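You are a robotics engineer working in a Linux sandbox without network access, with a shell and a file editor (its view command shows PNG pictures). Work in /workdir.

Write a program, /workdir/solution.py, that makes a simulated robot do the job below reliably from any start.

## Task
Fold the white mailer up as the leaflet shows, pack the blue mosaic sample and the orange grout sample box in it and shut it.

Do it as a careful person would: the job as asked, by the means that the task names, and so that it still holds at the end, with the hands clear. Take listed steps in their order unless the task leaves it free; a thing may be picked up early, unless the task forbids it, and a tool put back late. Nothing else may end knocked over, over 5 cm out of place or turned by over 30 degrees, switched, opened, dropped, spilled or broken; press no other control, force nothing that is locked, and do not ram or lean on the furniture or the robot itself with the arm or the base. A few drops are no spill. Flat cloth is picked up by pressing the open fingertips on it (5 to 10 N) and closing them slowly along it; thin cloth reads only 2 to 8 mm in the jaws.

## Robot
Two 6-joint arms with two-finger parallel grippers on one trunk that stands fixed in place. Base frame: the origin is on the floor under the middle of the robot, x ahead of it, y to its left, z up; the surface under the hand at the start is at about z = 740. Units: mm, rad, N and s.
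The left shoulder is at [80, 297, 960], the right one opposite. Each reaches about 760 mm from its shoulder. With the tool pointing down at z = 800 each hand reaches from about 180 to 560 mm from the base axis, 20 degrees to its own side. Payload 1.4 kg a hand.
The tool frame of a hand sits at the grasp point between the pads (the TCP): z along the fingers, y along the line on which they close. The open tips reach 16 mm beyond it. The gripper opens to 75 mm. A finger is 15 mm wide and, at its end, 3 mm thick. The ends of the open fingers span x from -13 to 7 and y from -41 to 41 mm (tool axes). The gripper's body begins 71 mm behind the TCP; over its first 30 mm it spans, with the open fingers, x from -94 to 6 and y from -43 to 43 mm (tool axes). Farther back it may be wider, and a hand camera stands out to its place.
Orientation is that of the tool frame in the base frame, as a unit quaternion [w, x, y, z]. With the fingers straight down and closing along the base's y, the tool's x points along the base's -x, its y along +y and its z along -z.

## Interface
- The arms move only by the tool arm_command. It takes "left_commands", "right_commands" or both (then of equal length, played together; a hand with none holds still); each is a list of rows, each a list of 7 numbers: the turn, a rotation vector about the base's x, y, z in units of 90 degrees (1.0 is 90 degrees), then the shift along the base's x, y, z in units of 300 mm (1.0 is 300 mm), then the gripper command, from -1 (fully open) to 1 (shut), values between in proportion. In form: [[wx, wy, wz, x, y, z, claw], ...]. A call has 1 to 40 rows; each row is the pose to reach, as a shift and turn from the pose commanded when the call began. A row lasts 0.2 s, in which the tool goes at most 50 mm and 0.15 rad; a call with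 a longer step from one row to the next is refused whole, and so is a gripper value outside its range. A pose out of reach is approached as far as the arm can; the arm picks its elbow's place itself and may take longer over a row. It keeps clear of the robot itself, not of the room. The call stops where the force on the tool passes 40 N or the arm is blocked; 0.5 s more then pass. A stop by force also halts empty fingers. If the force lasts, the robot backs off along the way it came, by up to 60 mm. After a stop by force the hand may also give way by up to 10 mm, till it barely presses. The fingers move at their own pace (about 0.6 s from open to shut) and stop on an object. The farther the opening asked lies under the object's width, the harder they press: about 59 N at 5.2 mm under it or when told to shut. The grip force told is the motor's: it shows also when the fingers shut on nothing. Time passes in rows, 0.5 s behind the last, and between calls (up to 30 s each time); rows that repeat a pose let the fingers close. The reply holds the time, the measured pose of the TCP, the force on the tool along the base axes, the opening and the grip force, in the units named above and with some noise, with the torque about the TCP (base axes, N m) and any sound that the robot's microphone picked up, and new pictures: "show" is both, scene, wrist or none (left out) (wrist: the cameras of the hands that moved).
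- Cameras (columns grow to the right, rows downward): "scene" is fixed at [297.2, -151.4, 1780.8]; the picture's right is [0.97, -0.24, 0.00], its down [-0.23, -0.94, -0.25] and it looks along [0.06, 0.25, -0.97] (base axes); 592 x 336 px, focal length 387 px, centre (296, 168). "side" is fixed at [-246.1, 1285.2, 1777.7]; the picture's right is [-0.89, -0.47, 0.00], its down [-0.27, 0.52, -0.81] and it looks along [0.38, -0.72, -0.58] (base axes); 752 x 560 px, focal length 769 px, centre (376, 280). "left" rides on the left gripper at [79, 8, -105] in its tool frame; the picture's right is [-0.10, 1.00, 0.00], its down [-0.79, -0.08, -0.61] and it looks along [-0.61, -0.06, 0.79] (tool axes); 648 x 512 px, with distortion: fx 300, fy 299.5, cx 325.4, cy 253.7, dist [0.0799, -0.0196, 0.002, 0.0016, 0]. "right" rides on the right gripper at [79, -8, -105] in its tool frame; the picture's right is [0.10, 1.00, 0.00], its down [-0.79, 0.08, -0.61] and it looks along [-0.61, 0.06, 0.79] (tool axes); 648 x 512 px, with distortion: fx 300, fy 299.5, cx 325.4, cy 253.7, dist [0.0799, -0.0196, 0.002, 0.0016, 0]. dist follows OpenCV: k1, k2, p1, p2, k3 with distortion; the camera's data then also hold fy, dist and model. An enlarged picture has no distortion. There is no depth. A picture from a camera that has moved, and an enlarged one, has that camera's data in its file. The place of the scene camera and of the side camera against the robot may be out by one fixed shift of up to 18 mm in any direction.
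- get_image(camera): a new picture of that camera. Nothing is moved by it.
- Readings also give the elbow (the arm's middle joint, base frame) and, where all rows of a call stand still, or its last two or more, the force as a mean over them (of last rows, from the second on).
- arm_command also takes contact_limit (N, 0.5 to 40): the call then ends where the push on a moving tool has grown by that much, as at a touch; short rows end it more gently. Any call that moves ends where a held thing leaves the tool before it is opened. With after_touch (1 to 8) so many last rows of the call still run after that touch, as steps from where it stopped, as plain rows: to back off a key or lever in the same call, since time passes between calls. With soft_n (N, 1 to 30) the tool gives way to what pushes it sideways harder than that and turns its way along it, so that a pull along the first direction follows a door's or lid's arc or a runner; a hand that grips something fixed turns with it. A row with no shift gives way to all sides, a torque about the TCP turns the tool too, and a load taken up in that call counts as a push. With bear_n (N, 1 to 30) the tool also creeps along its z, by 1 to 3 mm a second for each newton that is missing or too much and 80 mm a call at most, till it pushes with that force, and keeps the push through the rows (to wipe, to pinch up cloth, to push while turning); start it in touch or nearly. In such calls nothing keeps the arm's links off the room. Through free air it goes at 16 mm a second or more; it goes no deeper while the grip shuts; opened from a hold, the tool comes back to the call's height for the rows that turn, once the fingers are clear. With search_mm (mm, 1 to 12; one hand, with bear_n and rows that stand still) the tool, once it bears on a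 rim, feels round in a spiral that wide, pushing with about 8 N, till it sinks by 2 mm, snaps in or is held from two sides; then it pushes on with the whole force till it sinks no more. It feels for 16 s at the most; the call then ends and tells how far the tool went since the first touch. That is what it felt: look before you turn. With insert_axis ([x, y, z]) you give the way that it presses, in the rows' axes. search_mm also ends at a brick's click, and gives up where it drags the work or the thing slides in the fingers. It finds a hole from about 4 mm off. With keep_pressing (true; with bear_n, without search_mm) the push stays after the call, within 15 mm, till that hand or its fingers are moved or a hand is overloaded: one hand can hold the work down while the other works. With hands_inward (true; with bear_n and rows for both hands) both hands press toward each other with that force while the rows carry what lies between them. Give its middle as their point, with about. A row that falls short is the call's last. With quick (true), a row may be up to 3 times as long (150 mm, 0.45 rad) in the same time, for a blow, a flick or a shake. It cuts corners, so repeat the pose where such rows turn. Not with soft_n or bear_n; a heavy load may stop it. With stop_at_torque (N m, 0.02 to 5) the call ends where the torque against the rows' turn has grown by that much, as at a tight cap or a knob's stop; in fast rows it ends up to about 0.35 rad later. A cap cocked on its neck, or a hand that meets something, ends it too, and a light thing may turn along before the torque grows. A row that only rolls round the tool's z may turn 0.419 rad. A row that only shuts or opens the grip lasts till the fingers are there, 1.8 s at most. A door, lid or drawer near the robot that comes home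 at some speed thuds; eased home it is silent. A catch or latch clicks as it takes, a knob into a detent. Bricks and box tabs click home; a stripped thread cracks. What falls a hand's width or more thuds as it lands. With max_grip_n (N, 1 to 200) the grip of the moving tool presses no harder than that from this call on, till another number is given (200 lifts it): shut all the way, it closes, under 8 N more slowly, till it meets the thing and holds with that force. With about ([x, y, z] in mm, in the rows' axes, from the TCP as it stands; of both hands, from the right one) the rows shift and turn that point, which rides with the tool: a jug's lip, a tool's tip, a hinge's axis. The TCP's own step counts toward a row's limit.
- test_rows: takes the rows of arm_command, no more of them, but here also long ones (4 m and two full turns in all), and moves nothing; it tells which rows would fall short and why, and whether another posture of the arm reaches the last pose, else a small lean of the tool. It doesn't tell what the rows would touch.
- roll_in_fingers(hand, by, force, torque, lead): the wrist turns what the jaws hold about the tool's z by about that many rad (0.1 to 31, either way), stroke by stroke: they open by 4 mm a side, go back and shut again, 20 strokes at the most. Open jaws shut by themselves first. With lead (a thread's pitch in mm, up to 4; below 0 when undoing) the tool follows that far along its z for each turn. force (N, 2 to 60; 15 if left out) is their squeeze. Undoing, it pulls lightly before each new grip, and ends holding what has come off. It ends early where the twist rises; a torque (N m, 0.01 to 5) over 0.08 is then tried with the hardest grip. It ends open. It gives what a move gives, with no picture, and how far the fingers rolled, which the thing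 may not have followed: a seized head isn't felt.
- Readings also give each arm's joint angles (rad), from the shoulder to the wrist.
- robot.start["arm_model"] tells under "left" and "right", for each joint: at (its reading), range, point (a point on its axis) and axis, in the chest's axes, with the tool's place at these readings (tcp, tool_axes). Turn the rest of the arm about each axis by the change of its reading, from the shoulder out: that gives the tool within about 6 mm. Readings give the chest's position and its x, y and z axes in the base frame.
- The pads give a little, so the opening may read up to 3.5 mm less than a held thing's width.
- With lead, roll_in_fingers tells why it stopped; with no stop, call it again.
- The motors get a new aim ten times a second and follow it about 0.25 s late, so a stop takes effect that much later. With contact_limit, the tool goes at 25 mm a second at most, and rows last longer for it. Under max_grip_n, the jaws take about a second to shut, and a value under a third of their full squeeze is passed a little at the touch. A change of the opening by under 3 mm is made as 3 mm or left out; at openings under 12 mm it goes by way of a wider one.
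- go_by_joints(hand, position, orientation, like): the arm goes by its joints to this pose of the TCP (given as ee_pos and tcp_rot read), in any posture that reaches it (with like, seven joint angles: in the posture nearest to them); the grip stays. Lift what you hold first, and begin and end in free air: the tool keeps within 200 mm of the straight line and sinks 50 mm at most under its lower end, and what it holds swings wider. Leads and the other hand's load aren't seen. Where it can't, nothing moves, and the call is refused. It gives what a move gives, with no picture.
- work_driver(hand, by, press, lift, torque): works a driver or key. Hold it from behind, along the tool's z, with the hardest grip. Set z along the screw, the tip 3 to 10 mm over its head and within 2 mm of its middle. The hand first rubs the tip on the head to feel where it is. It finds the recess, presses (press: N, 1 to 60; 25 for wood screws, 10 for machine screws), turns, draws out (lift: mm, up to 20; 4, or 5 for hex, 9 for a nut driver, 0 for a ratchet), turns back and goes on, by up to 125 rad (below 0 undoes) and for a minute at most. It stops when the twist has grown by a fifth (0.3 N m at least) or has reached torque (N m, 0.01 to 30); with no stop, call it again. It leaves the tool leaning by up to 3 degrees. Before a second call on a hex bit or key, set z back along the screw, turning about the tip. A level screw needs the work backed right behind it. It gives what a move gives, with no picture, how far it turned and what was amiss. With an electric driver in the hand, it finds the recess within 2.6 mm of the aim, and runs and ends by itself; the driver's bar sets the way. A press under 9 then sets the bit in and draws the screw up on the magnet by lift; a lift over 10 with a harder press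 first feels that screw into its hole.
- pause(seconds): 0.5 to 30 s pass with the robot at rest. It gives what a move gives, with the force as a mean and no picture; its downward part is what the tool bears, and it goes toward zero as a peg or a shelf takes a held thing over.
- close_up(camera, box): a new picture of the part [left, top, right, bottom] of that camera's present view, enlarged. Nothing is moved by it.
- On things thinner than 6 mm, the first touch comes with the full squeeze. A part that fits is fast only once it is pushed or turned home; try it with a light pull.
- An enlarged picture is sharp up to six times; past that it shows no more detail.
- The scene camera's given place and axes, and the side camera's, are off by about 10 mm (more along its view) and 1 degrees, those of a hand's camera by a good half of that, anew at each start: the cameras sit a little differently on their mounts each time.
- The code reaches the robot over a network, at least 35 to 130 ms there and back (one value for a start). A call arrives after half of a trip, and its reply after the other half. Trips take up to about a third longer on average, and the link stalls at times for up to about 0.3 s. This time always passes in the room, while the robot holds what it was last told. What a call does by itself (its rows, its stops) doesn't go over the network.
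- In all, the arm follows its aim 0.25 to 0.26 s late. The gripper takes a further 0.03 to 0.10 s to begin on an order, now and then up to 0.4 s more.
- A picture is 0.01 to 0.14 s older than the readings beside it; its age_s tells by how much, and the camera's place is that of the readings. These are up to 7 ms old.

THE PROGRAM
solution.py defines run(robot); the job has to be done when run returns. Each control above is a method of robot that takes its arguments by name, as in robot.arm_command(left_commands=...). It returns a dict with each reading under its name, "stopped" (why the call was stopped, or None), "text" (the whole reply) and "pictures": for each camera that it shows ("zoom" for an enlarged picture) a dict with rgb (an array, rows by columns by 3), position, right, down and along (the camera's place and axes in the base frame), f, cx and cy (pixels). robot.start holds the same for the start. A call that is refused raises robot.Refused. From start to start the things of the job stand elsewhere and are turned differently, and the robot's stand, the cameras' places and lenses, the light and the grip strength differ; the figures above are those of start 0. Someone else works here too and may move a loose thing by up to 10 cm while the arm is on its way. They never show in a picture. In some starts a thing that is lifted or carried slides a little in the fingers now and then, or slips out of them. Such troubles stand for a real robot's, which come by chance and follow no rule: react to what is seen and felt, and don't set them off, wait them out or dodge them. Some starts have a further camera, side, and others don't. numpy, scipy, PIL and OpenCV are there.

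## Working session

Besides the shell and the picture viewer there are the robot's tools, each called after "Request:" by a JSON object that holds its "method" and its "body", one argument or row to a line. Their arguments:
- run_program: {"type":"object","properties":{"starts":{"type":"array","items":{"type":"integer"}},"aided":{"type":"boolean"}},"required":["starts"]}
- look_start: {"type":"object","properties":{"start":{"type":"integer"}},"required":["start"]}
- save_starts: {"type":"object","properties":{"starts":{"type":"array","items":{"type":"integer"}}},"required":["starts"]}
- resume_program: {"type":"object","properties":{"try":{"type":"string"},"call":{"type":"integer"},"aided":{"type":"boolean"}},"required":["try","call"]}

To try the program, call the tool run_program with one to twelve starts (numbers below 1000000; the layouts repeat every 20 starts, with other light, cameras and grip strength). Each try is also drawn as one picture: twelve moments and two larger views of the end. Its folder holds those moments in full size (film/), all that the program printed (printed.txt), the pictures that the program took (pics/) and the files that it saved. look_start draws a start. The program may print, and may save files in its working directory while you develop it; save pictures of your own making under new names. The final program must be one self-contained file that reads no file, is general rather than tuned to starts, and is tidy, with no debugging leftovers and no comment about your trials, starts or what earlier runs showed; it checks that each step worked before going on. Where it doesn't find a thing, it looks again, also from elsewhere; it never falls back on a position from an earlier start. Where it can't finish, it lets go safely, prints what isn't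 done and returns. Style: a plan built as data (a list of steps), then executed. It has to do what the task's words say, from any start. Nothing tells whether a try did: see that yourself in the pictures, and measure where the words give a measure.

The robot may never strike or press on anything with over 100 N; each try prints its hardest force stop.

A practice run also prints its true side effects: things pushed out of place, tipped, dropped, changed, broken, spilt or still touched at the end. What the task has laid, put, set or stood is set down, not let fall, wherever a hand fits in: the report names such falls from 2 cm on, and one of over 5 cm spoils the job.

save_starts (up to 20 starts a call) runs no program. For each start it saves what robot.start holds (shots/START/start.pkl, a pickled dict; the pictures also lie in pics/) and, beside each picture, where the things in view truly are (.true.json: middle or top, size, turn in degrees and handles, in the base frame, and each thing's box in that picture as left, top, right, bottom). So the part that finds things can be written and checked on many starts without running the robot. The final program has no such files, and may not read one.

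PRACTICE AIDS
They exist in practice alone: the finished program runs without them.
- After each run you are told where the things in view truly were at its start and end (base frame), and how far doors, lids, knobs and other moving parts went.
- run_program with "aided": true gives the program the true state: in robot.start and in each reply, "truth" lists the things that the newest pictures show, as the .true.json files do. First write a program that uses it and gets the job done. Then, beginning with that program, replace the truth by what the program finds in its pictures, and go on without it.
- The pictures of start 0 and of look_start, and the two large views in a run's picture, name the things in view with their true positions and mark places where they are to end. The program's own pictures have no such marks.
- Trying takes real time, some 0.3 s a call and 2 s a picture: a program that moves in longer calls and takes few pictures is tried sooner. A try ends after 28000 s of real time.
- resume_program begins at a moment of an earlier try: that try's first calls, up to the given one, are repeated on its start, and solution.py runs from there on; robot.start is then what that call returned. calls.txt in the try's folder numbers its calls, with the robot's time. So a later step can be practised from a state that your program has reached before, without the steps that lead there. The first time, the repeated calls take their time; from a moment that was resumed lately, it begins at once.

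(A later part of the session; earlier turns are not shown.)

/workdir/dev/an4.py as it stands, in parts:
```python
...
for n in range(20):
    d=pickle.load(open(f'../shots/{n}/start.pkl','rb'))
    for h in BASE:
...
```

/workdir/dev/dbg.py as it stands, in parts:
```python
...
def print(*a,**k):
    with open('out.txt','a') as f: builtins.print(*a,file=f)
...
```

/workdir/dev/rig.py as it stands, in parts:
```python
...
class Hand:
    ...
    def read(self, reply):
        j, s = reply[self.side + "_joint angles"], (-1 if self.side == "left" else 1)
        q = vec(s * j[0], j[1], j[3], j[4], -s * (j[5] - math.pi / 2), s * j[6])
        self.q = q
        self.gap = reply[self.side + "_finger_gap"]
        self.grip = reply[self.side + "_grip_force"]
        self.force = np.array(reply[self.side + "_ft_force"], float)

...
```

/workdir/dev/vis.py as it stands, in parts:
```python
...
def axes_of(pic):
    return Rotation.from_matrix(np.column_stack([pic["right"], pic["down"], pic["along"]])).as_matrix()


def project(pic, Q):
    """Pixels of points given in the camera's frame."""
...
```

```bash
cd /workdir/dev; cat vis.py calib.py dbg.py e11.py dry.py mk.sh an7.py; ls ../runs; ls ../runs/029_start3 ../runs/029_start3/film ../runs/029_start3/pics
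```

```text
# ---------------------------------------------------------------- cameras

def axes_of(pic):
    return Rotation.from_matrix(np.column_stack([pic["right"], pic["down"], pic["along"]])).as_matrix()


def project(pic, Q):
    """Pixels of points given in the camera's frame."""
    z = np.maximum(Q[..., 2], 1e-3)
    x, y = Q[..., 0] / z, Q[..., 1] / z
    if "dist" in pic:
        k1, k2, p1, p2, k3 = pic["dist"]
        r2 = np.minimum(x * x + y * y, 2.5)
        d = 1 + k1 * r2 + k2 * r2 ** 2 + k3 * r2 ** 3
        x, y = x * d + 2 * p1 * x * y + p2 * (r2 + 2 * x * x), y * d + p1 * (r2 + 2 * y * y) + 2 * p2 * x * y
    return np.stack([pic["cx"] + pic["f"] * x, pic["cy"] + pic.get("fy", pic["f"]) * y], -1)


def rays(pic, uv):
    K = np.array([[pic["f"], 0, pic["cx"]], [0, pic.get("fy", pic["f"]), pic["cy"]], [0, 0, 1.0]])
    xy = cv2.undistortPoints(np.asarray(uv, float).reshape(-1, 1, 2), K, np.array(pic.get("dist", [0] * 5), float))
    return np.column_stack([xy.reshape(-1, 2), np.ones(len(xy))])


def sample(image, uv, order=1):
    return map_coordinates(image, [uv[..., 1] - 0.5, uv[..., 0] - 0.5], order=order, mode="nearest")


# ---------------------------------------------------------------- the flat blank as a calibration target

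OUTLINE = [
    [(-126.7, 11), (-126.7, 100)], [(-124.5, 100), (-122.5, 135)], [(-122, 135), (-110, 159.5), (-70, 159.5)],
    [(-65.5, 160), (-65.5, 166.5)], [(-61.7, 168), (-58.2, 233.6), (-46, 233.6)], [(-21, 233.6), (21, 233.6)],
    [(46, 233.6), (58.2, 233.6), (61.7, 168)], [(65.5, 166.5), (65.5, 160)],
    [(70, 159.6), (110.2, 159.6), (122.5, 135)], [(123, 135), (125, 100)],
    [(131, 97.5), (135.2, 109.5), (147.5, 122.6), (165.8, 136.3), (183, 146), (227.5, 146), (245, 92)],
    [(254, 87.5), (290, 87.5)], [(309.5, 67), (309.5, 0)],
    [(46.8, 99), (20.5, 99), (20.5, 94.6), (46.8, 94.6), (46.8, 99)],
    [(-20.5, 99), (-46.8, 99), (-46.8, 94.6), (-20.5, 94.6), (-20.5, 99)]]
APEXES = np.array([[5.5, -38.7, -0.5], [5.5, 38.7, -0.5]])


def outline_points():
    points, normals = [], []
    for line in OUTLINE:
        for a, b in zip(np.array(line, float), np.array(line[1:], float)):
            length = np.linalg.norm(b - a)
            t = (b - a) / length
            for s in np.arange(1.5, length - 1.2, 3):
                for m in (1, -1):
                    points.append([a[0] + s * t[0], m * (a[1] + s * t[1]), 3])
                    normals.append([-t[1], m * t[0], 0])
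    return np.array(points), np.array(normals)


def fit_blank(pic, p, C, reaches=(34, 24, 14, 8, 4, 3)):
    """Refines a camera's pose (p, C) in the blank's frame; returns it with the count of matched edge points."""
    P, N = outline_points()
    blue = cv2.GaussianBlur(pic["rgb"][..., 2].astype(np.float32), (0, 0), 0.7)
    dark = (cv2.GaussianBlur(pic["rgb"].max(2), (0, 0), 1.5) < 60).astype(np.uint8)
    dark = cv2.dilate(cv2.morphologyEx(dark, cv2.MORPH_OPEN, np.ones((9, 9))), np.ones((11, 11)))
    size = vec(*blue.shape[::-1])
    index = np.arange(len(P))
    for reach in reaches:
        uv = project(pic, (P - p) @ C)
        along = project(pic, (P + np.cross(N, [0, 0, 0.5]) - p) @ C) - uv
        n = along[:, ::-1] * [1, -1] / (np.linalg.norm(along, axis=1)[:, None] + 1e-9)
        n *= np.sign(((project(pic, (P + 0.5 * N - p) @ C) - uv) * n).sum(1))[:, None]
        s = np.arange(-reach - 1, reach + 1.01, 0.5)
        line = uv[:, None] + s[None, :, None] * n[:, None]
        profile = sample(blue, line)
        fall = (profile[:, :-2] - profile[:, 2:]) * (1 - sample(dark, line, 0)[:, 1:-1])
        k = np.clip(np.argmax(fall * (1 - 0.5 * (s[1:-1] / reach) ** 2), 1), 1, fall.shape[1] - 2)
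        a, b, c = fall[index, k - 1], fall[index, k], fall[index, k + 1]
        found = uv + n * (s[1:-1][k] + 0.5 * np.clip(0.5 * (a - c) / np.minimum(a - 2 * b + c, -1e-3), -1, 1))[:, None]
        seen = ((P - p) @ C[:, 2] > 30) & (uv > 4).all(1) & (uv < size - 4).all(1) & (b > 6)

        def miss(x):
            return ((project(pic, (P - p - x[:3]) @ rot(x[3:] / 200) @ C) - found) * n).sum(1)

        for _ in range(4):
            r = miss(np.zeros(6))
            J = np.column_stack([(miss(e) - r) / 1e-3 for e in np.eye(6) * 1e-3])
            w = seen / (1 + (r / max(0.5, reach / 6)) ** 2) ** 2
            information = J.T @ (J * w[:, None])
            x = -np.linalg.solve(information + 0.01 * np.eye(6), J.T @ (w * r))
            p, C = p + x[:3], rot(x[3:] / 200) @ C
    good = seen & (np.abs(r) < 1.2)
    return p, C, information, good.sum(), good.sum() / max(seen.sum(), 1)


def find_apexes(pics):
    """Pixels of the two open fingertips, from pictures with changing backgrounds."""
    steady = np.percentile([pic["rgb"][..., 2] for pic in pics], 85, axis=0).astype(np.float32)
    out = []
    for a, b in ((170, 328), (328, 490)):
        part = steady[150:300, a:b]
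        level = (np.percentile(part[-25:], 5) + np.median(part[:30])) / 2
        big = cv2.resize(part, None, fx=8, fy=8, interpolation=cv2.INTER_CUBIC)
        _, labels, stats, _ = cv2.connectedComponentsWithStats((big < level).astype(np.uint8))
        v, u = np.nonzero(labels == 1 + np.argmax(stats[1:, 4]))
        out.append((a + (u[v < v.min() + 8].mean() + 0.5) / 8, 150 + v.min() / 8))
    return np.array(out)


def adjust(rig, shots, place):
    """Fits both arms' errors and the blank's place (x, y, heading) to the shots."""
    sides, n = list(shots), len(ERROR_PRIOR)
    apexes = {s: find_apexes([shot["pic"] for shot in shots[s]]) for s in sides if len(shots[s]) >= 3}

    def misfit(x, side):
        hand, error = rig.hands[side], ERROR_PRIOR + x[:n] * ERROR_SIGMA
        origin, B = vec(place[0] + x[n], place[1] + x[n + 1], TABLE), rz(place[2] + x[n + 2] / 4)
        lens_p, lens_C = hand.lens(error)
        out = [x[:n]]
        for shot in shots[side]:
            tip, R = hand.model(shot["q"], shot["lean"], error)
            E = B.T @ R @ lens_C @ shot["C"].T
            out.append(shot["weight"] @ vec(*(B.T @ (tip + R @ lens_p - origin) - shot["p"]), 200 * E[2, 1], 200 * E[0, 2], 200 * E[1, 0]))
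        if side in apexes:
            out.append(3 * (project(shots[side][0]["pic"], (APEXES - lens_p) @ lens_C) - apexes[side]).ravel())
        return np.concatenate(out)

    x = np.concatenate([(rig.hands[s].error - ERROR_PRIOR) / ERROR_SIGMA for s in sides] + [np.zeros(3)])
    for _ in range(4):
        H, g = np.diag([0.0] * (len(x) - 3) + [0.003] * 3), np.zeros(len(x))
        for k, s in enumerate(sides):
            own = np.r_[k * n:k * n + n, len(x) - 3:len(x)]
            r = misfit(x[own], s)
            J = np.column_stack([(misfit(x[own] + e, s) - r) / 1e-3 for e in np.eye(n + 3) * 1e-3])
            w = np.ones(len(r))
            w[n:] = 1 / np.sqrt(1 + (r[n:] / 2) ** 2)
            H[np.ix_(own, own)] += J.T @ (J * w[:, None])
            g[own] += J.T @ (w * r)
        x -= np.linalg.solve(H, g)
    for k, s in enumerate(sides):
        rig.hands[s].error = ERROR_PRIOR + x[k * n:k * n + n] * ERROR_SIGMA
        rig.hands[s].misfit = np.sqrt(np.mean(misfit(np.r_[x[k * n:k * n + n], x[-3:]], s)[n:] ** 2))
    return place + x[-3:] * [1, 1, 0.25]


def shot_of(hand, pic, place):
    origin, B = vec(place[0], place[1], TABLE), rz(place[2])
    p, C = hand.camera()
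    p, C, information, count, share = fit_blank(pic, B.T @ (p - origin), B.T @ C)
    if count < 100 or share < 0.6:
        return None
    spread = np.linalg.inv(information + 1e-4 * np.eye(6)) * 2 + np.diag([0.6] * 3 + [0.4] * 3) ** 2
    return dict(pic=pic, q=hand.q.copy(), lean=hand.lean(), p=p, C=C, weight=np.linalg.cholesky(np.linalg.inv(spread)).T)


import pickle, base64, zlib
np.set_printoptions(precision=1,suppress=True,linewidth=170)
import builtins
def print(*a,**k):
    with open('out.txt','a') as f: builtins.print(*a,file=f)
DOWN=np.diag([-1.,1,-1])
PARK={'left':vec(0.7,0,1.6,1.3,0,0),'right':vec(-0.7,0,1.6,1.3,0,0)}
class Dev(Rig):
    n=0
    def call(s,name,**a):
        r=Rig.call(s,name,**a); s.n+=1
        if name=='arm_command':
            odd=[l for l in r['text'].split('\n') if not l.startswith(('left_','right_','t:','chest','left joints','right joints'))]
            if odd: print('TEXT',s.n,odd)
        return r
    def send(s,aims,**o):
        try: Rig.send(s,aims,**o)
        finally: s.log.append({'n':s.n,**{h:(x.q.copy(),x.aim.copy(),x.force.copy(),s.reply.get(h+'_torque')) for h,x in s.hands.items()}})
    @property
    def O(s): return vec(s.place[0],s.place[1],TABLE)
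    @property
    def B(s): return rz(s.place[2])
    def at(s,P,R=None,claw=None,push=None):
        return (None if P is None else s.O+s.B@vec(*P),None if R is None else s.B@R,claw,None if push is None else (np.reshape(push,(-1,3))@s.B.T).ravel())
    def tip(s,h): return s.B.T@(s.hands[h].pose()[0]-s.O)
    def go(s,h,*stops,**kw): s.move({h:stops},**kw)
    def rep(s,h,tag=''):
        x=s.hands[h]; p,R=x.pose(); print(s.n,tag,h[0],'tip',s.tip(h),'err',s.B.T@(p-x.goal[0]),'rot',np.degrees(s.B.T@rotvec(R@x.goal[1].T)),'F',s.B.T@x.felt(),'gap',x.gap)
    def zoom(s,cam,P,mm):
        c=s.views[cam]; Q=(s.O+s.B@vec(*P)-c['position'])@axes_of(c); u,v=project(c,Q); H,W=c['shape'][:2]; b=min(H/2,c['f']*mm/Q[2]/2); a=b*W/H
        u=np.clip(u,a,W-a); v=np.clip(v,b,H-b)
        return s.call('close_up',camera=cam,box=[int(u-a),int(v-b),int(u+a),int(v+b)])
    def ang(s,tag='',P=(0,0,30),mm=330,cams=('side',),adopt=False):
        T={}
        for cam in cams: T.update({t['name']:t for t in s.zoom(cam,P,mm).get('truth',[])})
        m=T.get('white mailer'); o=[]
        for n,t in T.items():
            if 'now' in t and abs(t['now'])>.9: o.append(''.join(w[0] for w in n.split()[2:]).upper()+'=%.0f'%t['now'])
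        s.now={''.join(w[0] for w in n.split()[2:]).upper():t['now'] for n,t in T.items() if 'now' in t}
        if m:
            d=vec(*m['centre'][:2],m['yaw']+90)
            if not hasattr(s,'bias'): s.bias=s.place-d
            if adopt: s.place=d+s.bias
        print(s.n,tag,'box',(d+s.bias-s.place,m['centre'][2],m['tilt']) if m else None,' '.join(sorted(o)))
    def save(s,tag):
        d={k:v for k,v in s.__dict__.items() if k not in('robot','reply','hands')}; d['hands']={h:dict(x.__dict__) for h,x in s.hands.items()}
        pickle.dump(d,open('state_%s.pkl'%tag,'wb')); print('SAVED',tag,'call',s.n)
def dev(robot):
    if 'STATE' in globals():
        g=Dev.__new__(Dev); d=pickle.loads(zlib.decompress(base64.b64decode(STATE))); g.__dict__.update(d); g.robot=robot; g.reply=robot.start; g.log=[]
        for h,v in d['hands'].items():
            x=Hand.__new__(Hand); x.__dict__.update(v); g.hands[h]=x
        return g
    g=Dev(robot); g.log=[]
    g.views={k:{**{a:b for a,b in v.items() if a!='rgb'},'shape':v['rgb'].shape} for k,v in g.views.items()}
    m={t['name']:t for t in robot.start['truth']}['white mailer']; g.place=vec(*m['centre'][:2],m['yaw']+90)
    rng=np.random.default_rng(1); shots={h:[] for h in SHOULDER}
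    for h,o in (('left','right'),('right','left')):
        g.swing({o:PARK[o]},OPEN); x=g.hands[h]
        while len(shots[h])<8:
            p=g.O+g.B@vec(rng.uniform(-90,90),rng.uniform(-130,130),rng.uniform(60,120))
            R=rz(np.degrees(np.arctan2(*(p-SHOULDER[h])[1::-1])))@ry(rng.uniform(-40,25))@rx(rng.uniform(-35,35))@rz(rng.uniform(-100,100))@DOWN
            q=x.posture(p,R)
            if slack(q)<0.1: continue
            cam=p+R@vec(79,0,-121); al=R@vec(-0.61,0,0.79)
            if al[2]>-0.65: continue
            hit=g.B.T@(cam+al*(740-cam[2])/al[2]-g.O)
            if abs(hit[1])>150 or not -90<hit[0]<200: continue
            pa=np.array([chain(h,x.q+(q-x.q)*t)[0] for t in np.linspace(0,1,12)])
            if pa[:,2].min()<790 or pa[:,0].max()>600: continue
            g.swing({h:q},OPEN,show='wrist'); sh=shot_of(x,g.reply['pictures'][h],g.place)
            if sh: shots[h].append(sh); g.place=adjust(g,{k:v for k,v in shots.items() if v},g.place)
            else: print('no fit')
        print(h,x.misfit,x.error[:6]*1e3,x.error[6:9],g.place)
    g.swing({'right':PARK['right']}); g.ang('start'); g.save('cal')
    return g
def run(robot):
    g=dev(robot)
    try: exp(g)
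    except Exception as e:
        import traceback; print(traceback.format_exc()[-700:])
    pickle.dump(g.log,open('log.pkl','wb'))
DN=vec(0,0,-1)
def exp(g):
    x=g.hands['right']; Y=-60; GAP=30
    RR=frame([0.5,0.35,-0.8],[-0.1,-1,0]); y=RR[:,1]*np.sign(RR[0,1]); off=y*GAP/2
    RL=frame([0,0,-1],[-1,0,0])
    g.move({'left':[g.at([-8,40,30],push=[0,0,0]),g.at([40,45,30],RL,OPEN),g.at([40,45,10],RL)],'right':[g.at([-100,-90,60]),g.at(vec(-135,Y,30)+off,RR,claw_for(GAP)),g.at(vec(-133,Y,8)+off)]})
    g.settle('left','right'); g.touch('left',DN,15,4); g.go('left',g.at(None,push=[0,0,-18])); g.rep('left')
    g.touch('right',DN,15,2); z=(g.tip('right')-off)[2]; print(z)
    g.go('right',g.at(vec(-124,Y,z)+off,push=[3,0,-1]),step=2); print(g.tip('right')-off); g.ang()
    g.save('a')
    def arc(a): r=max(45,62-0.35*a); return g.at(vec(-63-r*cosd(a),Y,max(z,r*sind(a)-1))+off,RR,push=[2.5*(a<40),0,0])
    cur=5
    for top,low in ((15,15),(30,10),(45,12),(60,18),(85,35)):
        g.go('right',*[arc(a) for a in range(cur,top+1,5)],rest=2); g.rep('right','top%d'%top); g.ang()
        if g.now.get('FW',99)<10: return
        cur=low
        g.go('right',*[g.at(g.B.T@(arc(a)[0]-g.O),push=[0,0,0]) for a in range(top,cur-1,-5)],rest=2); g.rep('right','back%d'%cur); g.ang()
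    g.call('pause',seconds=10); g.ang();  g.call('pause',seconds=30); g.ang(); g.save('b')
# dry run of solution.py (with STATE) on an ideal robot: catches reach errors and bugs
import sys,os,importlib.util,numpy as np,time
os.makedirs('/tmp/dry',exist_ok=True); os.chdir('/tmp/dry')
if os.path.exists('out.txt'): os.remove('out.txt')
sp=importlib.util.spec_from_file_location('solution','/workdir/solution.py'); S=importlib.util.module_from_spec(sp); sp.loader.exec_module(S)
class Fake:
    start={}
    def __getattr__(s,n): return lambda **k: {'text':'','stopped':None,'pictures':{}}
sys.path.insert(0,'/workdir/dev')
def seg(a,b,r,n): return [(*(np.array(a)+(np.array(b)-np.array(a))*t),r) for t in np.linspace(0,1,n)]
src=open('/workdir/dev/an7.py').read(); ns=dict(S.__dict__,seg=seg); exec(src[src.index('def balls'):src.index("if __name__")],ns)
def send(g,aims,**o):
    g.n+=1; n=max(map(len,aims.values())); last={s:h.aim for s,h in g.hands.items()}; wp=wh=99
    for k in range(n):
        nxt={s:(aims[s][min(k,len(aims[s])-1)][0] if s in aims else last[s]) for s in last}
        m=1+int(max(np.abs(nxt[s]-last[s]).max() for s in last)/0.08)
        for t in np.arange(1,m+1)/m:
            B={s:ns['balls'](s,last[s]+t*(nxt[s]-last[s]),g.hands[s].gap)[0] for s in last}; a,b=B.values()
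            wp=min(wp,min(ns['boxd'](B[s],S.vec(-100,-450,795),S.vec(160,450,860)).min() for s in aims))
            wh=min(wh,(np.linalg.norm(a[:,None,:3]-b[None,:,:3],axis=2)-a[:,None,3]-b[None,:,3]).min())
        last=nxt
    if wp<15 or wh<12: print('call',g.n,'platform %.0f hands %.0f'%(wp,wh))
    for s,a in aims.items():
        h=g.hands[s]; h.aim,h.claw=a[-1]; h.gap=37.5*(1-h.claw); h.q=h.posture(*h.goal); h.aim=h.q.copy(); h.grip=5
def touch(g,side,way,far,*a,**k):
    h=g.hands[side]; g.move({side:[(h.goal[0]+way*min(far,6),None)]}); return True
S.Rig.send=send; S.Rig.touch=touch; S.MOCK=True
t=time.time(); S.run(Fake()); o=open('out.txt').read() if os.path.exists('out.txt') else ''
print(o if len(sys.argv)>1 else o[-400:] if ('Error' in o or 'Trouble' in o) else 'dry ok %.1fs'%(time.time()-t))
#!/bin/bash
# mk.sh exp.py [state.pkl]
cd /workdir/dev; cat core.py vis.py rig.py calib.py $EXTRA dbg.py $1 > /workdir/solution.py
if [ -n "$2" ]; then python3 -c "
import sys,base64,zlib,pickle
b=open('$2','rb').read(); print('resume at call',pickle.loads(b)['n'],file=sys.stderr); print('STATE=%r'%base64.b64encode(zlib.compress(b)))" >> /workdir/solution.py; fi
python3 -m py_compile /workdir/solution.py
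import pickle,numpy as np
from core import *
np.set_printoptions(precision=1,suppress=True,linewidth=170)
D=pickle.load(open('../runs/026_start3/probe.pkl','rb'))
def seg(a,b,r,n): return [(*(np.array(a)+(np.array(b)-np.array(a))*t),r) for t in np.linspace(0,1,n)]
def balls(side,q,gap):
    tip,R,P,A=chain(side,q); T=[];N=[]
    def add(name,L,tool=True):
        for *p,r in L: T.append((*(tip+R@p if tool else p),r)); N.append(name)
    for s in(1,-1):
        h=gap/2
        add('fing',[(0,s*(h+2),-6,7),(-6,s*(h+3),-18,12),(-8,s*(h+6),-36,14),(-27,s*(h+6),-36,12),(-10,s*(h+11),-56,15),(-35,s*(h+11),-56,15),(-60,s*(h+11),-60,14),(-82,s*(h+12),-68,14)])
        add('body',seg((-82,s*31,-88),(-6,s*31,-88),14,4))
    add('body',seg((-82,0,-88),(-6,0,-88),14,4))
    add('motor',seg((-44,0,-120),(-44,0,-200),29,5))
    add('cam',[(85,8 if side=='left' else -8,-134,16)]); add('stalk',seg((0,0,-134),(65,0,-134),7,4))
    add('j5a',seg(P[4]+A[4]*25,P[4]+A[4]*65,30,3),False)
    add('j5b',seg(P[4]-A[4]*10,P[4]-A[4]*20,30,2),False)
    add('wrist',seg(P[3],P[3]+(P[4]-P[3])*.4+A[4]*40,32,3),False)
    add('fore',seg(P[3],P[2],32,8),False)
    return np.array(T),np.array(N)
def boxd(B,lo,hi):
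    d=np.maximum(lo-B[:,:3],B[:,:3]-hi); return np.linalg.norm(np.maximum(d,0),axis=1)+np.minimum(d.max(1),0)-B[:,3]
if __name__=='__main__':
  S=[];AA=[]
  for k,W,bad,_ in D:
    gap=75 if k%2 else 0
    for s in W:
        rows,t=bad[s]
        for i in range(1,36):
            if len(W)==1:
                if i+1 not in rows: S.append((0,*balls(s,W[s][i],gap)))
                elif i not in rows: S.append((1,*balls(s,W[s][i],gap)))
    if len(W)==2:
        rows=set(bad['left'][0])|set(bad['right'][0])
        for i in range(1,36):
            if i+1 not in rows or i not in rows: AA.append((int(i+1 in rows),balls('left',W['left'][i],gap),balls('right',W['right'][i],gap)))
  pickle.dump((S,AA),open('/tmp/S.pkl','wb'))
  y=np.array([s[0] for s in S]); print(len(y),y.sum(),len(AA),sum(a[0] for a in AA))
  Bs=np.array([s[1] for s in S]); N=S[0][2]
  best=[]
  for x in (130,140,150,160,170):
    for z0 in (830,845,860):
      for z1 in (880,890,900,915):
        d=boxd(Bs.reshape(-1,4),vec(-100,-450,z0),vec(x,450,z1)).reshape(len(S),-1).min(1)
        e=[(((d<m)&(y==0)).sum()+((d>=m)&(y==1)).sum(),m) for m in range(-10,40,2)]; best.append((min(e),x,z0,z1))
  print(sorted(best)[:6]); (_,m),x,z0,z1=sorted(best)[0]
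  d=boxd(Bs.reshape(-1,4),vec(-100,-450,z0),vec(x,450,z1)).reshape(len(S),-1); w=N[d.argmin(1)]; d=d.min(1)
  for n in set(N): print(n,'free lowest',np.sort(d[(w==n)&(y==0)])[:5],'fail pct',np.percentile(d[(w==n)&(y==1)],[50,75,90,100]) if ((w==n)&(y==1)).any() else None,((w==n)&(y==1)).sum())
  y=np.array([a[0] for a in AA]); dd=[];ww=[]
  for _,(a,_),(b,_) in AA:
      M=np.linalg.norm(a[:,None,:3]-b[None,:,:3],axis=2)-a[:,None,3]-b[None,:,3]; i,j=np.unravel_index(M.argmin(),M.shape); dd.append(M.min()); ww.append('-'.join(sorted([N[i],N[j]])))
  dd=np.array(dd);ww=np.array(ww)
  for n in sorted(set(ww)):
      if ((ww==n)&(y==1)).sum()>3: print(n,'free lowest',np.sort(dd[(ww==n)&(y==0)])[:4],'fail pct',np.percentile(dd[(ww==n)&(y==1)],[50,75,90,100]),((ww==n)&(y==1)).sum())
002_start0
003_start0
004_start3
005_start3
005_start9
006_start3
007_start3
008_start3
009_start3
010_start3
011_start3
012_start3
013_start3
014_start3
015_start3
016_start3
017_start3
018_start3
019_start3
020_start3
021_start3
022_start3
023_start3
024_start3
025_start3
026_start3
027_start3
028_start3
029_start3
../runs/029_start3:
calls.txt
film
film.png
log.pkl
out.txt
pics
printed.txt
solution.py
state_a.pkl

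../runs/029_start3/film:
00_88s.png
01_95s.png
02_107s.png
03_112s.png
04_119s.png
05_127s.png
06_143s.png
07_153s.png
08_184s.png
09_194s.png
10_217s.png
11_217s.png

../runs/029_start3/pics:
114_zoom.json
114_zoom.png
131_zoom.json
131_zoom.png
133_zoom.json
133_zoom.png
136_zoom.json
136_zoom.png
138_zoom.json
138_zoom.png
140_zoom.json
140_zoom.png
142_zoom.json
142_zoom.png
144_zoom.json
144_zoom.png
147_zoom.json
147_zoom.png
```

View /workdir/start0/pics/000_side.png

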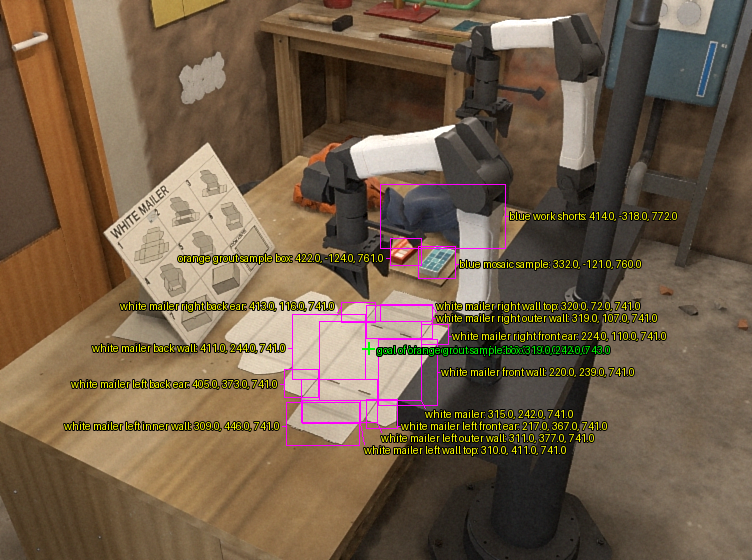

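```bash
cd /workdir/dev; cat ../runs/029_start3/out.txt; cat mont.py; python3 mont.py /tmp/m.png 3 520 ../runs/029_start3/pics/{114,131,133,136,138,140}_zoom.png
```

```text
95  l tip [40.  46.2  2.3] err [-0.6  1.4 -2.3] rot [0.  0.2 0.2] F [  0.2   0.4 -15.5] gap 75.0
5.140899785253558
[-124.7  -61.8    4.8]
101  box (array([0., 1., 0.]), 741.0, 0) FW=5
SAVED a call 101
102 top15 r tip [-109.3  -61.8   16.2] err [-4.4 -0.5 -5. ] rot [-0.5  1.2  0.4] F [ 2.8 -0.2  0.9] gap 30.2
103  box (array([0., 1., 1.]), 742.0, 0) FW=11
104 back15 r tip [-110.3  -63.9   16.6] err [-5.4 -2.6 -4.6] rot [-0.4  1.   0.5] F [ 0.7 -0.7  1.7] gap 30.1
105  box (array([0., 1., 1.]), 741.0, 0) FW=11
106 top30 r tip [-105.8  -65.4   21. ] err [-11.1  -4.1 -11.3] rot [-1.4  2.4  1.1] F [ 3.2 -0.5  1.8] gap 30.2
107  box (array([1., 0., 1.]), 742.0, 0) FW=15
108 back10 r tip [-110.2  -63.9   15.9] err [-2.5 -2.6 -0.8] rot [-0.2  0.5 -0.2] F [0.5 0.3 0.2] gap 30.1
109  box (array([1., 0., 1.]), 741.0, 0) FW=8
110 top45 r tip [-104.9  -65.1   22.1] err [-22.2  -3.8 -17.1] rot [-1.7  4.8  1.9] F [ 3.1 -0.5  1.4] gap 30.2
111  box (array([ 2., -1.,  2.]), 742.0, 0) FW=14
112 back12 r tip [-109.   -64.3   17.2] err [-4.1 -3.  -4. ] rot [-0.6  0.7  0.1] F [0.5 0.2 0.2] gap 30.1
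113  box (array([ 2., -1.,  2.]), 741.0, 0) FW=8
114 top60 r tip [-85.5 -67.1  32. ] err [-11.   -5.8 -12.2] rot [-1.6  3.   0.8] F [ 0.5 -0.4  3.2] gap 30.1
115  box (array([ 7., -2.,  4.]), 741.0, 0) FW=7
import sys,cv2,numpy as np,glob
# mont.py out cols width files...
out,cols,w=sys.argv[1],int(sys.argv[2]),int(sys.argv[3]); ims=[]
for f in sys.argv[4:]:
    im=cv2.imread(f); im=cv2.resize(im,(w,int(im.shape[0]*w/im.shape[1])),interpolation=cv2.INTER_AREA if w<im.shape[1] else cv2.INTER_CUBIC)
    cv2.putText(im,f.split('/')[-1][:-4],(4,14),0,0.45,(0,255,255),1); ims.append(im)
rows=[]
for i in range(0,len(ims),cols):
    r=ims[i:i+cols]; h=max(x.shape[0] for x in r); R=np.zeros((h,w*cols,3),np.uint8)
    for k,x in enumerate(r): R[:x.shape[0],k*w:k*w+w]=x
    rows.append(R)
cv2.imwrite(out,np.vstack(rows))
```

View /tmp/m.png

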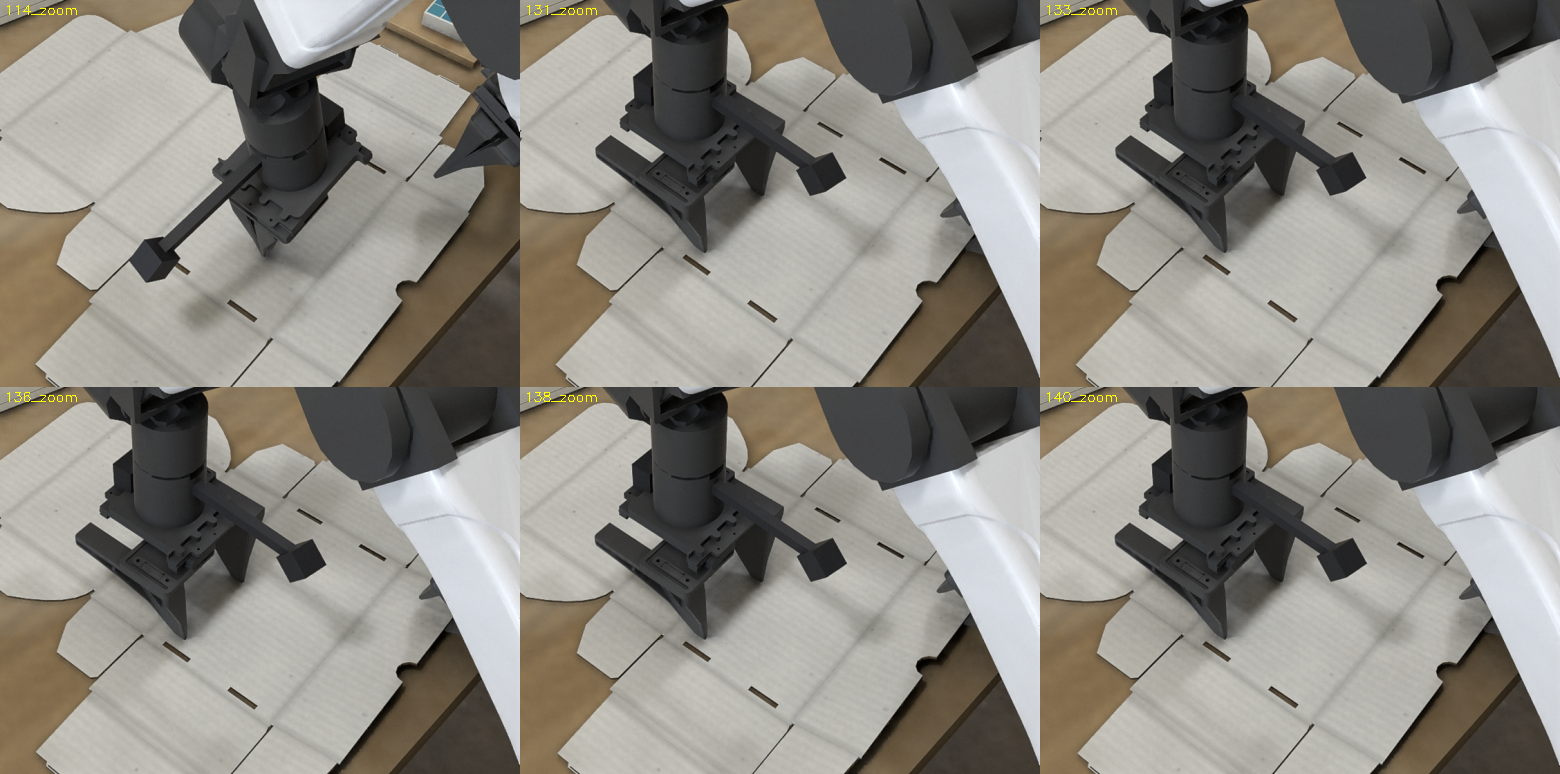

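```bash
cd /workdir/dev; cat > ortho.py <<'E'
import pickle,sys,numpy as np,cv2
exec(open('core.py').read()); exec(open('vis.py').read())
def ortho(pic,x0=0,x1=900,y0=-550,y1=650,s=3,z=740):
    X,Y=np.meshgrid(np.arange(x1,x0,-s),np.arange(y1,y0,-s),indexing='ij'); P=np.stack([X,Y,np.full(X.shape,z)],-1)
    uv=project(pic,(P-pic['position'])@axes_of(pic)).astype(np.float32)
    return cv2.remap(pic['rgb'],uv[...,0]-.5,uv[...,1]-.5,cv2.INTER_LINEAR)[...,::-1].copy()
if __name__=='__main__':
  ims=[]
  for n in range(20):
    st=pickle.load(open(f'../shots/{n}/start.pkl','rb')); im=ortho(st['pictures']['scene'],s=3.2)
    for x in (160,300): cv2.line(im,(0,int((900-x)/3.2)),(999,int((900-x)/3.2)),(0,0,255),1)
    for y in (300,-300): cv2.circle(im,(int((650-y)/3.2),int((900-60)/3.2)),5,(0,255,0),-1)
    cv2.putText(im,str(n),(4,18),0,0.7,(0,255,255),2); ims.append(im)
  cv2.imwrite('/tmp/m.png',np.vstack([np.hstack(ims[i:i+5]) for i in range(0,20,5)]))
E
python3 ortho.py
```

```text
(no output)
```

View /tmp/m.png

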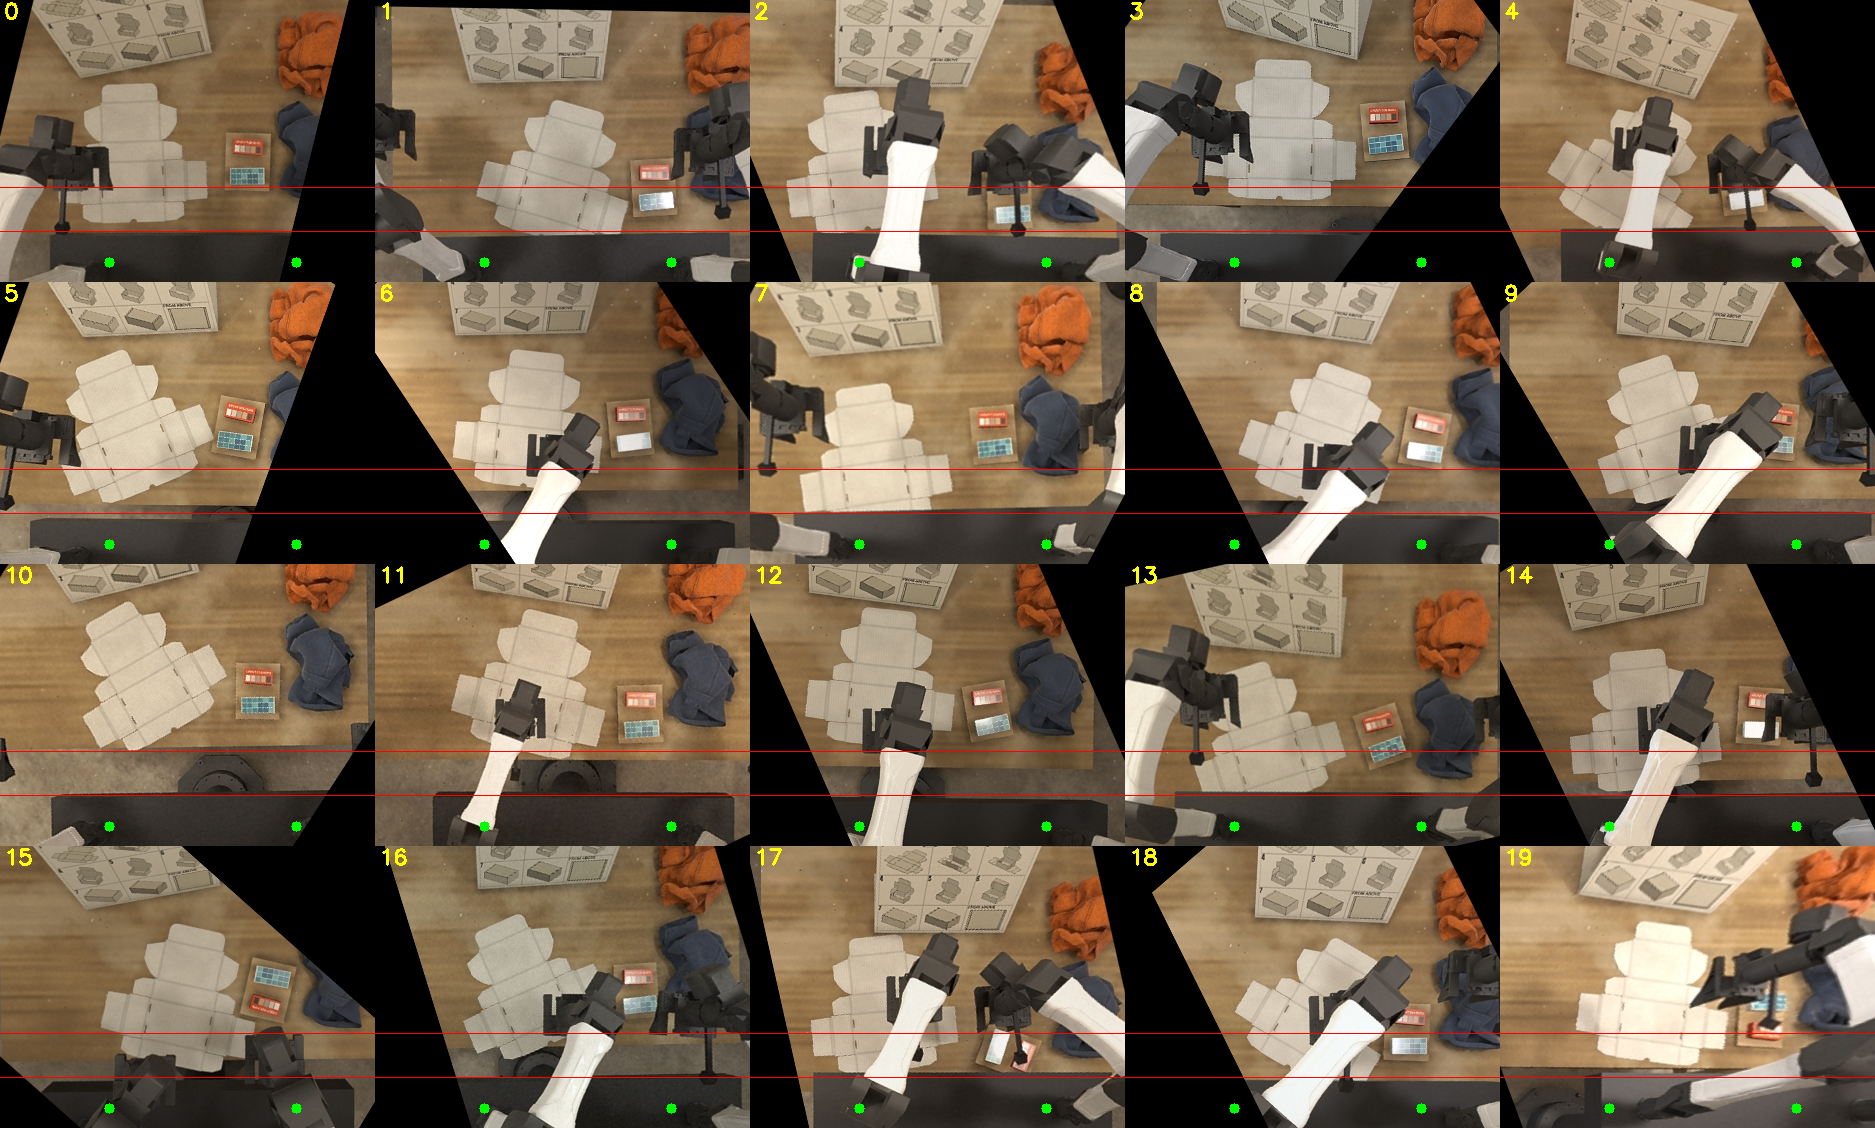

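```bash
cd /workdir/dev; cat e7.py e8.py; cat ../runs/019_start3/out.txt; cat lg.py last.sh; python3 - <<'E'
import json,glob
f=sorted(glob.glob('../shots/3/pics/*side.true.json'))[0]
d=json.load(open(f))
for t in (d if isinstance(d,list) else d.get('things',d))[:40]: print({k:v for k,v in t.items() if k!='box'})
E
```

```text
DN=vec(0,0,-1)
def exp(g):
    Y=50; x=g.hands['left']
    def RL(a): return frame([sind(a),0,-cosd(a)],[0,1,0])
    def mid(P,a,gap): return vec(*P)-vec(cosd(a),0,sind(a))*gap/2   # P inner tip
    def W(ni,no,a=0,gap=75,fx=6): return [fx,0,-ni-no,0,(ni-no)*gap/2*cosd(a)-fx*gap/2*sind(a),0]
    def rep(t):
        y=g.B.T@x.pose()[1][:,1]; y*=np.sign(y[0]); print(g.n,t,'outer',g.tip('left')-y*x.gap/2,'inner',g.tip('left')+y*x.gap/2,'tilt %.1f'%np.degrees(y[2]),'gap',x.gap,'grip',x.grip,'F',g.B.T@x.felt(),x.force)
    g.go('left',g.at(None,push=W(22,0)),rest=1); rep('0'); c=65
    g.go('left',g.at(None,claw=claw_for(c)),rest=3); rep('close')
    P=g.tip('left')+vec(cosd(2),0,sind(2))*x.gap/2; gap=x.gap
    for a in range(-1,-35,-3):
        g.go('left',g.at(mid(P+[0,0,0.02*-a],a,x.gap),RL(a),push=W(22,-2,a,gap,5)),turn=1); rep('a%d'%a)
        if x.grip<1: break
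        if a%9==8: g.ang(); g.save('a%d'%-a)
    g.ang(); g.call('get_image',camera='left'); g.save('end')
    g.go('left',g.at(None,claw=OPEN),rest=3); g.ang(); g.call('pause',seconds=10); g.ang()
DN=vec(0,0,-1)
def exp(g):
    Y=-30; x=g.hands['left']; A=5
    RR=frame([0.0,0.55,-1],[0.,-1,0])
    def RL(a): return frame([sind(a),0,-cosd(a)],[0,1,0])
    def mid(P,a,gap=75): return vec(*P)+vec(cosd(a),0,sind(a))*gap/2   # P outer tip
    def W(F,a=A): F=vec(*F); return np.r_[F,cross(-vec(cosd(a),0,sind(a))*37.5,F)]
    def outer():
        y=g.B.T@x.pose()[1][:,1]; y*=np.sign(y[0]); return g.tip('left')-y*x.gap/2,np.degrees(y[2])
    def rep(t): print(g.n,t,'outer',outer()[0],'tilt %.1f'%outer()[1],'F',g.B.T@x.felt())
    g.swing({'left':x.posture(*g.at([-93,Y,80],RL(A))[:2]),'right':g.hands['right'].posture(*g.at([50,-90,80],RR)[:2])},OPEN)
    g.move({'left':[g.at(mid([-130,Y,8],A),RL(A))],'right':[g.at([55,Y,12],RR,SHUT)]})
    g.settle('left','right')
    g.go('right',g.at([55,Y,4],RR,push=[0,0,-8]),step=3); g.go('right',g.at(None,push=[0,0,-22])); g.rep('right')
    print(g.touch('left',DN,20,3)); rep('touch'); z=outer()[0][2]
    g.save('a')
    for F in ([0,0,-5],[5,0,-5],[9,0,-5],[10,0,-3],[10,0,-1]):
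        g.go('left',g.at(mid([-127,Y,z],A),RL(A),push=W(F)),rest=2); rep(str(F))
    g.call('get_image',camera='left'); g.ang(); x0=outer()[0][0]; g.save('b')
    x0,_,z=outer()[0]; r=63; c=x0+63
    for aa in ([3],[6],[10],[15],[20],[25,30],[35,40],[45,50],[55,60]):
        g.go('left',*[g.at(mid([c-r*cosd(a),Y,z+r*sind(a)],A),push=W([9*cosd(a)+sind(a),0,cosd(a)-9*sind(a)])) for a in aa],step=3); rep('arc%d'%aa[-1]); g.ang()
        if g.now.get('FW',9)<1 and aa[0]>3: break
    g.call('get_image',camera='left');g.save('c')
    g.go('left',g.at(g.tip('left')+[0,0,20],push=[0,0,0])); g.ang(); g.call('pause',seconds=10); g.ang()
34 0 outer [-130.4   48.1    0.7] inner [-55.9  47.8   3.1] tilt 1.8 gap 74.6 grip 0.0 F [ -3.1  -0.5 -19.5] [0.16, 0.14, -0.05]
35 close outer [-128.4   47.7    1. ] inner [-60.2  47.6   2.9] tilt 1.6 gap 68.2 grip 9.4 F [ -3.5  -1.3 -15.9] [-0.01, -0.58, -0.05]
36 a-4 outer [-127.8   47.8    6.8] inner [-60.2  47.7   2. ] tilt -4.1 gap 67.8 grip 8.4 F [ -4.2  -0.2 -25.1] [0.08, -1.03, -0.04]
37  box (array([ 1., -1.,  0.]), 741.0, 0) FW=7
38 a-10 outer [-124.3   47.1   13.2] inner [-60.9  47.    2.7] tilt -9.4 gap 64.2 grip 7.4 F [ -4.2  -0.2 -24.3] [0.06, -1.03, -0.01]
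39  box (array([ 1., -1.,  0.]), 741.0, 0) FW=12
40 a-16 outer [-121.4   47.4   19.6] inner [-59.8  47.2   2.6] tilt -15.2 gap 63.8 grip 6.2 F [ -3.9  -0.5 -22.9] [-0.02, -0.9, -0.01]
41  box (array([ 1., -1.,  0.]), 741.0, 0) FW=19
TEXT 42 ['stops so far: 1, the hardest at 40 N', 'stopped in row 2 (left hand): the force on the tool passed its limit at 40 N (the readings are from after the stop); the commanded pose is now the measured one']
^^^^^^^^^^^^^^^^^^^^^^^^^^^^^^^^^^^^^^^^^^
  File "solution.py", line 507, in go
    def go(s,h,*stops,**kw): s.move({h:stops},**kw)
                             ~~~~~~^^^^^^^^^^^^^^^^
  File "solution.py", line 314, in move
    self.send({s: a + [a[-1]] * rest for s, a in aims.items()}, **options)
    ~~~~~~~~~^^^^^^^^^^^^^^^^^^^^^^^^^^^^^^^^^^^^^^^^^^^^^^^^^^^^^^^^^^^^^
  File "solution.py", line 288, in send
    raise Trouble("the arm was stopped: " + str(reply["stopped"] or reply["text"]))
<run_path>.Trouble: the arm was stopped: stopped in row 2 (left hand): the force on the tool passed its limit at 40 N (the readings are from after the stop); the commanded pose is now the measured one

# lg.py run state hand first last : tip (box frame) of aim and of measured, per arm_command
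import sys,pickle,numpy as np
src=''.join(open('/workdir/dev/'+f).read() for f in('core.py','vis.py','rig.py')); exec(src); np.set_printoptions(precision=1,suppress=True,linewidth=200)
d=pickle.load(open(sys.argv[2],'rb')); L=pickle.load(open(sys.argv[1]+'/log.pkl','rb')); s=sys.argv[3]
h=Hand.__new__(Hand); h.__dict__.update(d['hands'][s]); O=vec(*d['place'][:2],740); B=rz(d['place'][2])
for i in range(int(sys.argv[4]),min(len(L),int(sys.argv[5]))):
    h.q,h.aim,F,T=L[i][s]; print(L[i].get('n',i),'is',B.T@(h.pose()[0]-O),'aim',B.T@(h.model(h.aim,0,h.error)[0]-O),'lag',(h.aim-h.q)*1e3,'F',B.T@F)
#!/bin/bash
ls -d /workdir/runs/* | sort | tail -1
{'name': 'white mailer', 'centre': [397.0, 145.0, 741.0], 'size': [206.0, 128.0, 3.0], 'yaw': -91.0, 'tilt': 0, 'foot_top_z': [740.0, 743.0]}
{'name': 'blue mosaic sample', 'centre': [439.0, -185.0, 760.0], 'size': [105.0, 50.0, 17.0], 'yaw': -83.0, 'tilt': 0, 'foot_top_z': [752.0, 769.0]}
{'name': 'white mailer inside', 'top': [401.0, 145.0, 743.0], 'size': [162.0, 101.0], 'yaw': -91.0}
{'name': 'orange grout sample box', 'centre': [528.0, -176.0, 761.0], 'size': [90.0, 46.0, 18.0], 'yaw': -88.0, 'tilt': 0, 'foot_top_z': [752.0, 770.0]}
{'name': 'white mailer front wall', 'centre': [302.0, 147.0, 741.0], 'moves': 'turns', 'axis': [0.02, 1.0, 0.0], 'pivot': [333.0, 146.0, 741.0], 'now': 0.0, 'shut_open': [90.0, 0.0]}
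{'name': 'white mailer left front ear', 'centre': [305.0, 275.0, 741.0], 'handles': [[310.0, 298.0, 741.0]], 'moves': 'turns', 'axis': [1.0, -0.02, 0.0], 'pivot': [303.0, 247.0, 741.0], 'now': -0.0, 'shut_open': [90.0, 0.0]}
{'name': 'white mailer left outer wall', 'centre': [400.0, 280.0, 741.0], 'moves': 'turns', 'axis': [1.0, -0.02, 0.0], 'pivot': [399.0, 248.0, 741.0], 'now': 0.0, 'shut_open': [90.0, 0.0]}
{'name': 'white mailer left wall top', 'centre': [400.0, 314.0, 741.0], 'moves': 'turns', 'axis': [1.0, -0.02, 0.0], 'pivot': [400.0, 311.0, 741.0], 'now': 0.0, 'shut_open': [90.0, 0.0]}
{'name': 'white mailer back wall', 'centre': [493.0, 143.0, 741.0], 'moves': 'turns', 'axis': [-0.02, -1.0, 0.0], 'pivot': [461.0, 143.0, 741.0], 'now': -0.0, 'shut_open': [90.0, 0.0]}
{'name': 'white mailer left back ear', 'centre': [494.0, 271.0, 741.0], 'handles': [[490.0, 295.0, 741.0]], 'moves': 'turns', 'axis': [1.0, -0.02, 0.0], 'pivot': [495.0, 243.0, 741.0], 'now': 0.0, 'shut_open': [90.0, 0.0]}
{'name': 'white mailer right front ear', 'centre': [300.0, 18.0, 741.0], 'handles': [[304.0, -5.0, 741.0]], 'moves': 'turns', 'axis': [-1.0, 0.02, 0.0], 'pivot': [299.0, 47.0, 741.0], 'now': -0.0, 'shut_open': [90.0, 0.0]}
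{'name': 'white mailer left inner wall', 'centre': [401.0, 349.0, 741.0], 'handles': [[402.0, 372.0, 741.0]], 'moves': 'turns', 'axis': [1.0, -0.02, 0.0], 'pivot': [400.0, 318.0, 741.0], 'now': 0.0, 'shut_open': [90.0, 0.0]}
{'name': 'white mailer right outer wall', 'centre': [394.0, 10.0, 741.0], 'moves': 'turns', 'axis': [-1.0, 0.02, 0.0], 'pivot': [395.0, 41.0, 741.0], 'now': 0.0, 'shut_open': [90.0, 0.0]}
{'name': 'blue work shorts', 'centre': [514.0, -368.0, 772.0], 'corners': [[362.0, -436.0, 783.0], [608.0, -425.0, 755.0], [634.0, -269.0, 750.0], [389.0, -279.0, 757.0]], 'top_z': 835.0, 'own_corners': [[554.0, -320.0, 741.0], [444.0, -340.0, 741.0], [427.0, -317.0, 766.0], [557.0, -277.0, 745.0]], 'lies_open': 0.2, 'neck': [429.0, -360.0, 785.0]}
{'name': 'white mailer right wall top', 'centre': [393.0, -25.0, 741.0], 'moves': 'turns', 'axis': [-1.0, 0.02, 0.0], 'pivot': [394.0, -22.0, 741.0], 'now': 0.0, 'shut_open': [90.0, 0.0]}
{'name': 'white mailer right back ear', 'centre': [489.0, 14.0, 741.0], 'handles': [[484.0, -9.0, 741.0]], 'moves': 'turns', 'axis': [-1.0, 0.02, 0.0], 'pivot': [491.0, 43.0, 741.0], 'now': 0.0, 'shut_open': [90.0, 0.0]}
```

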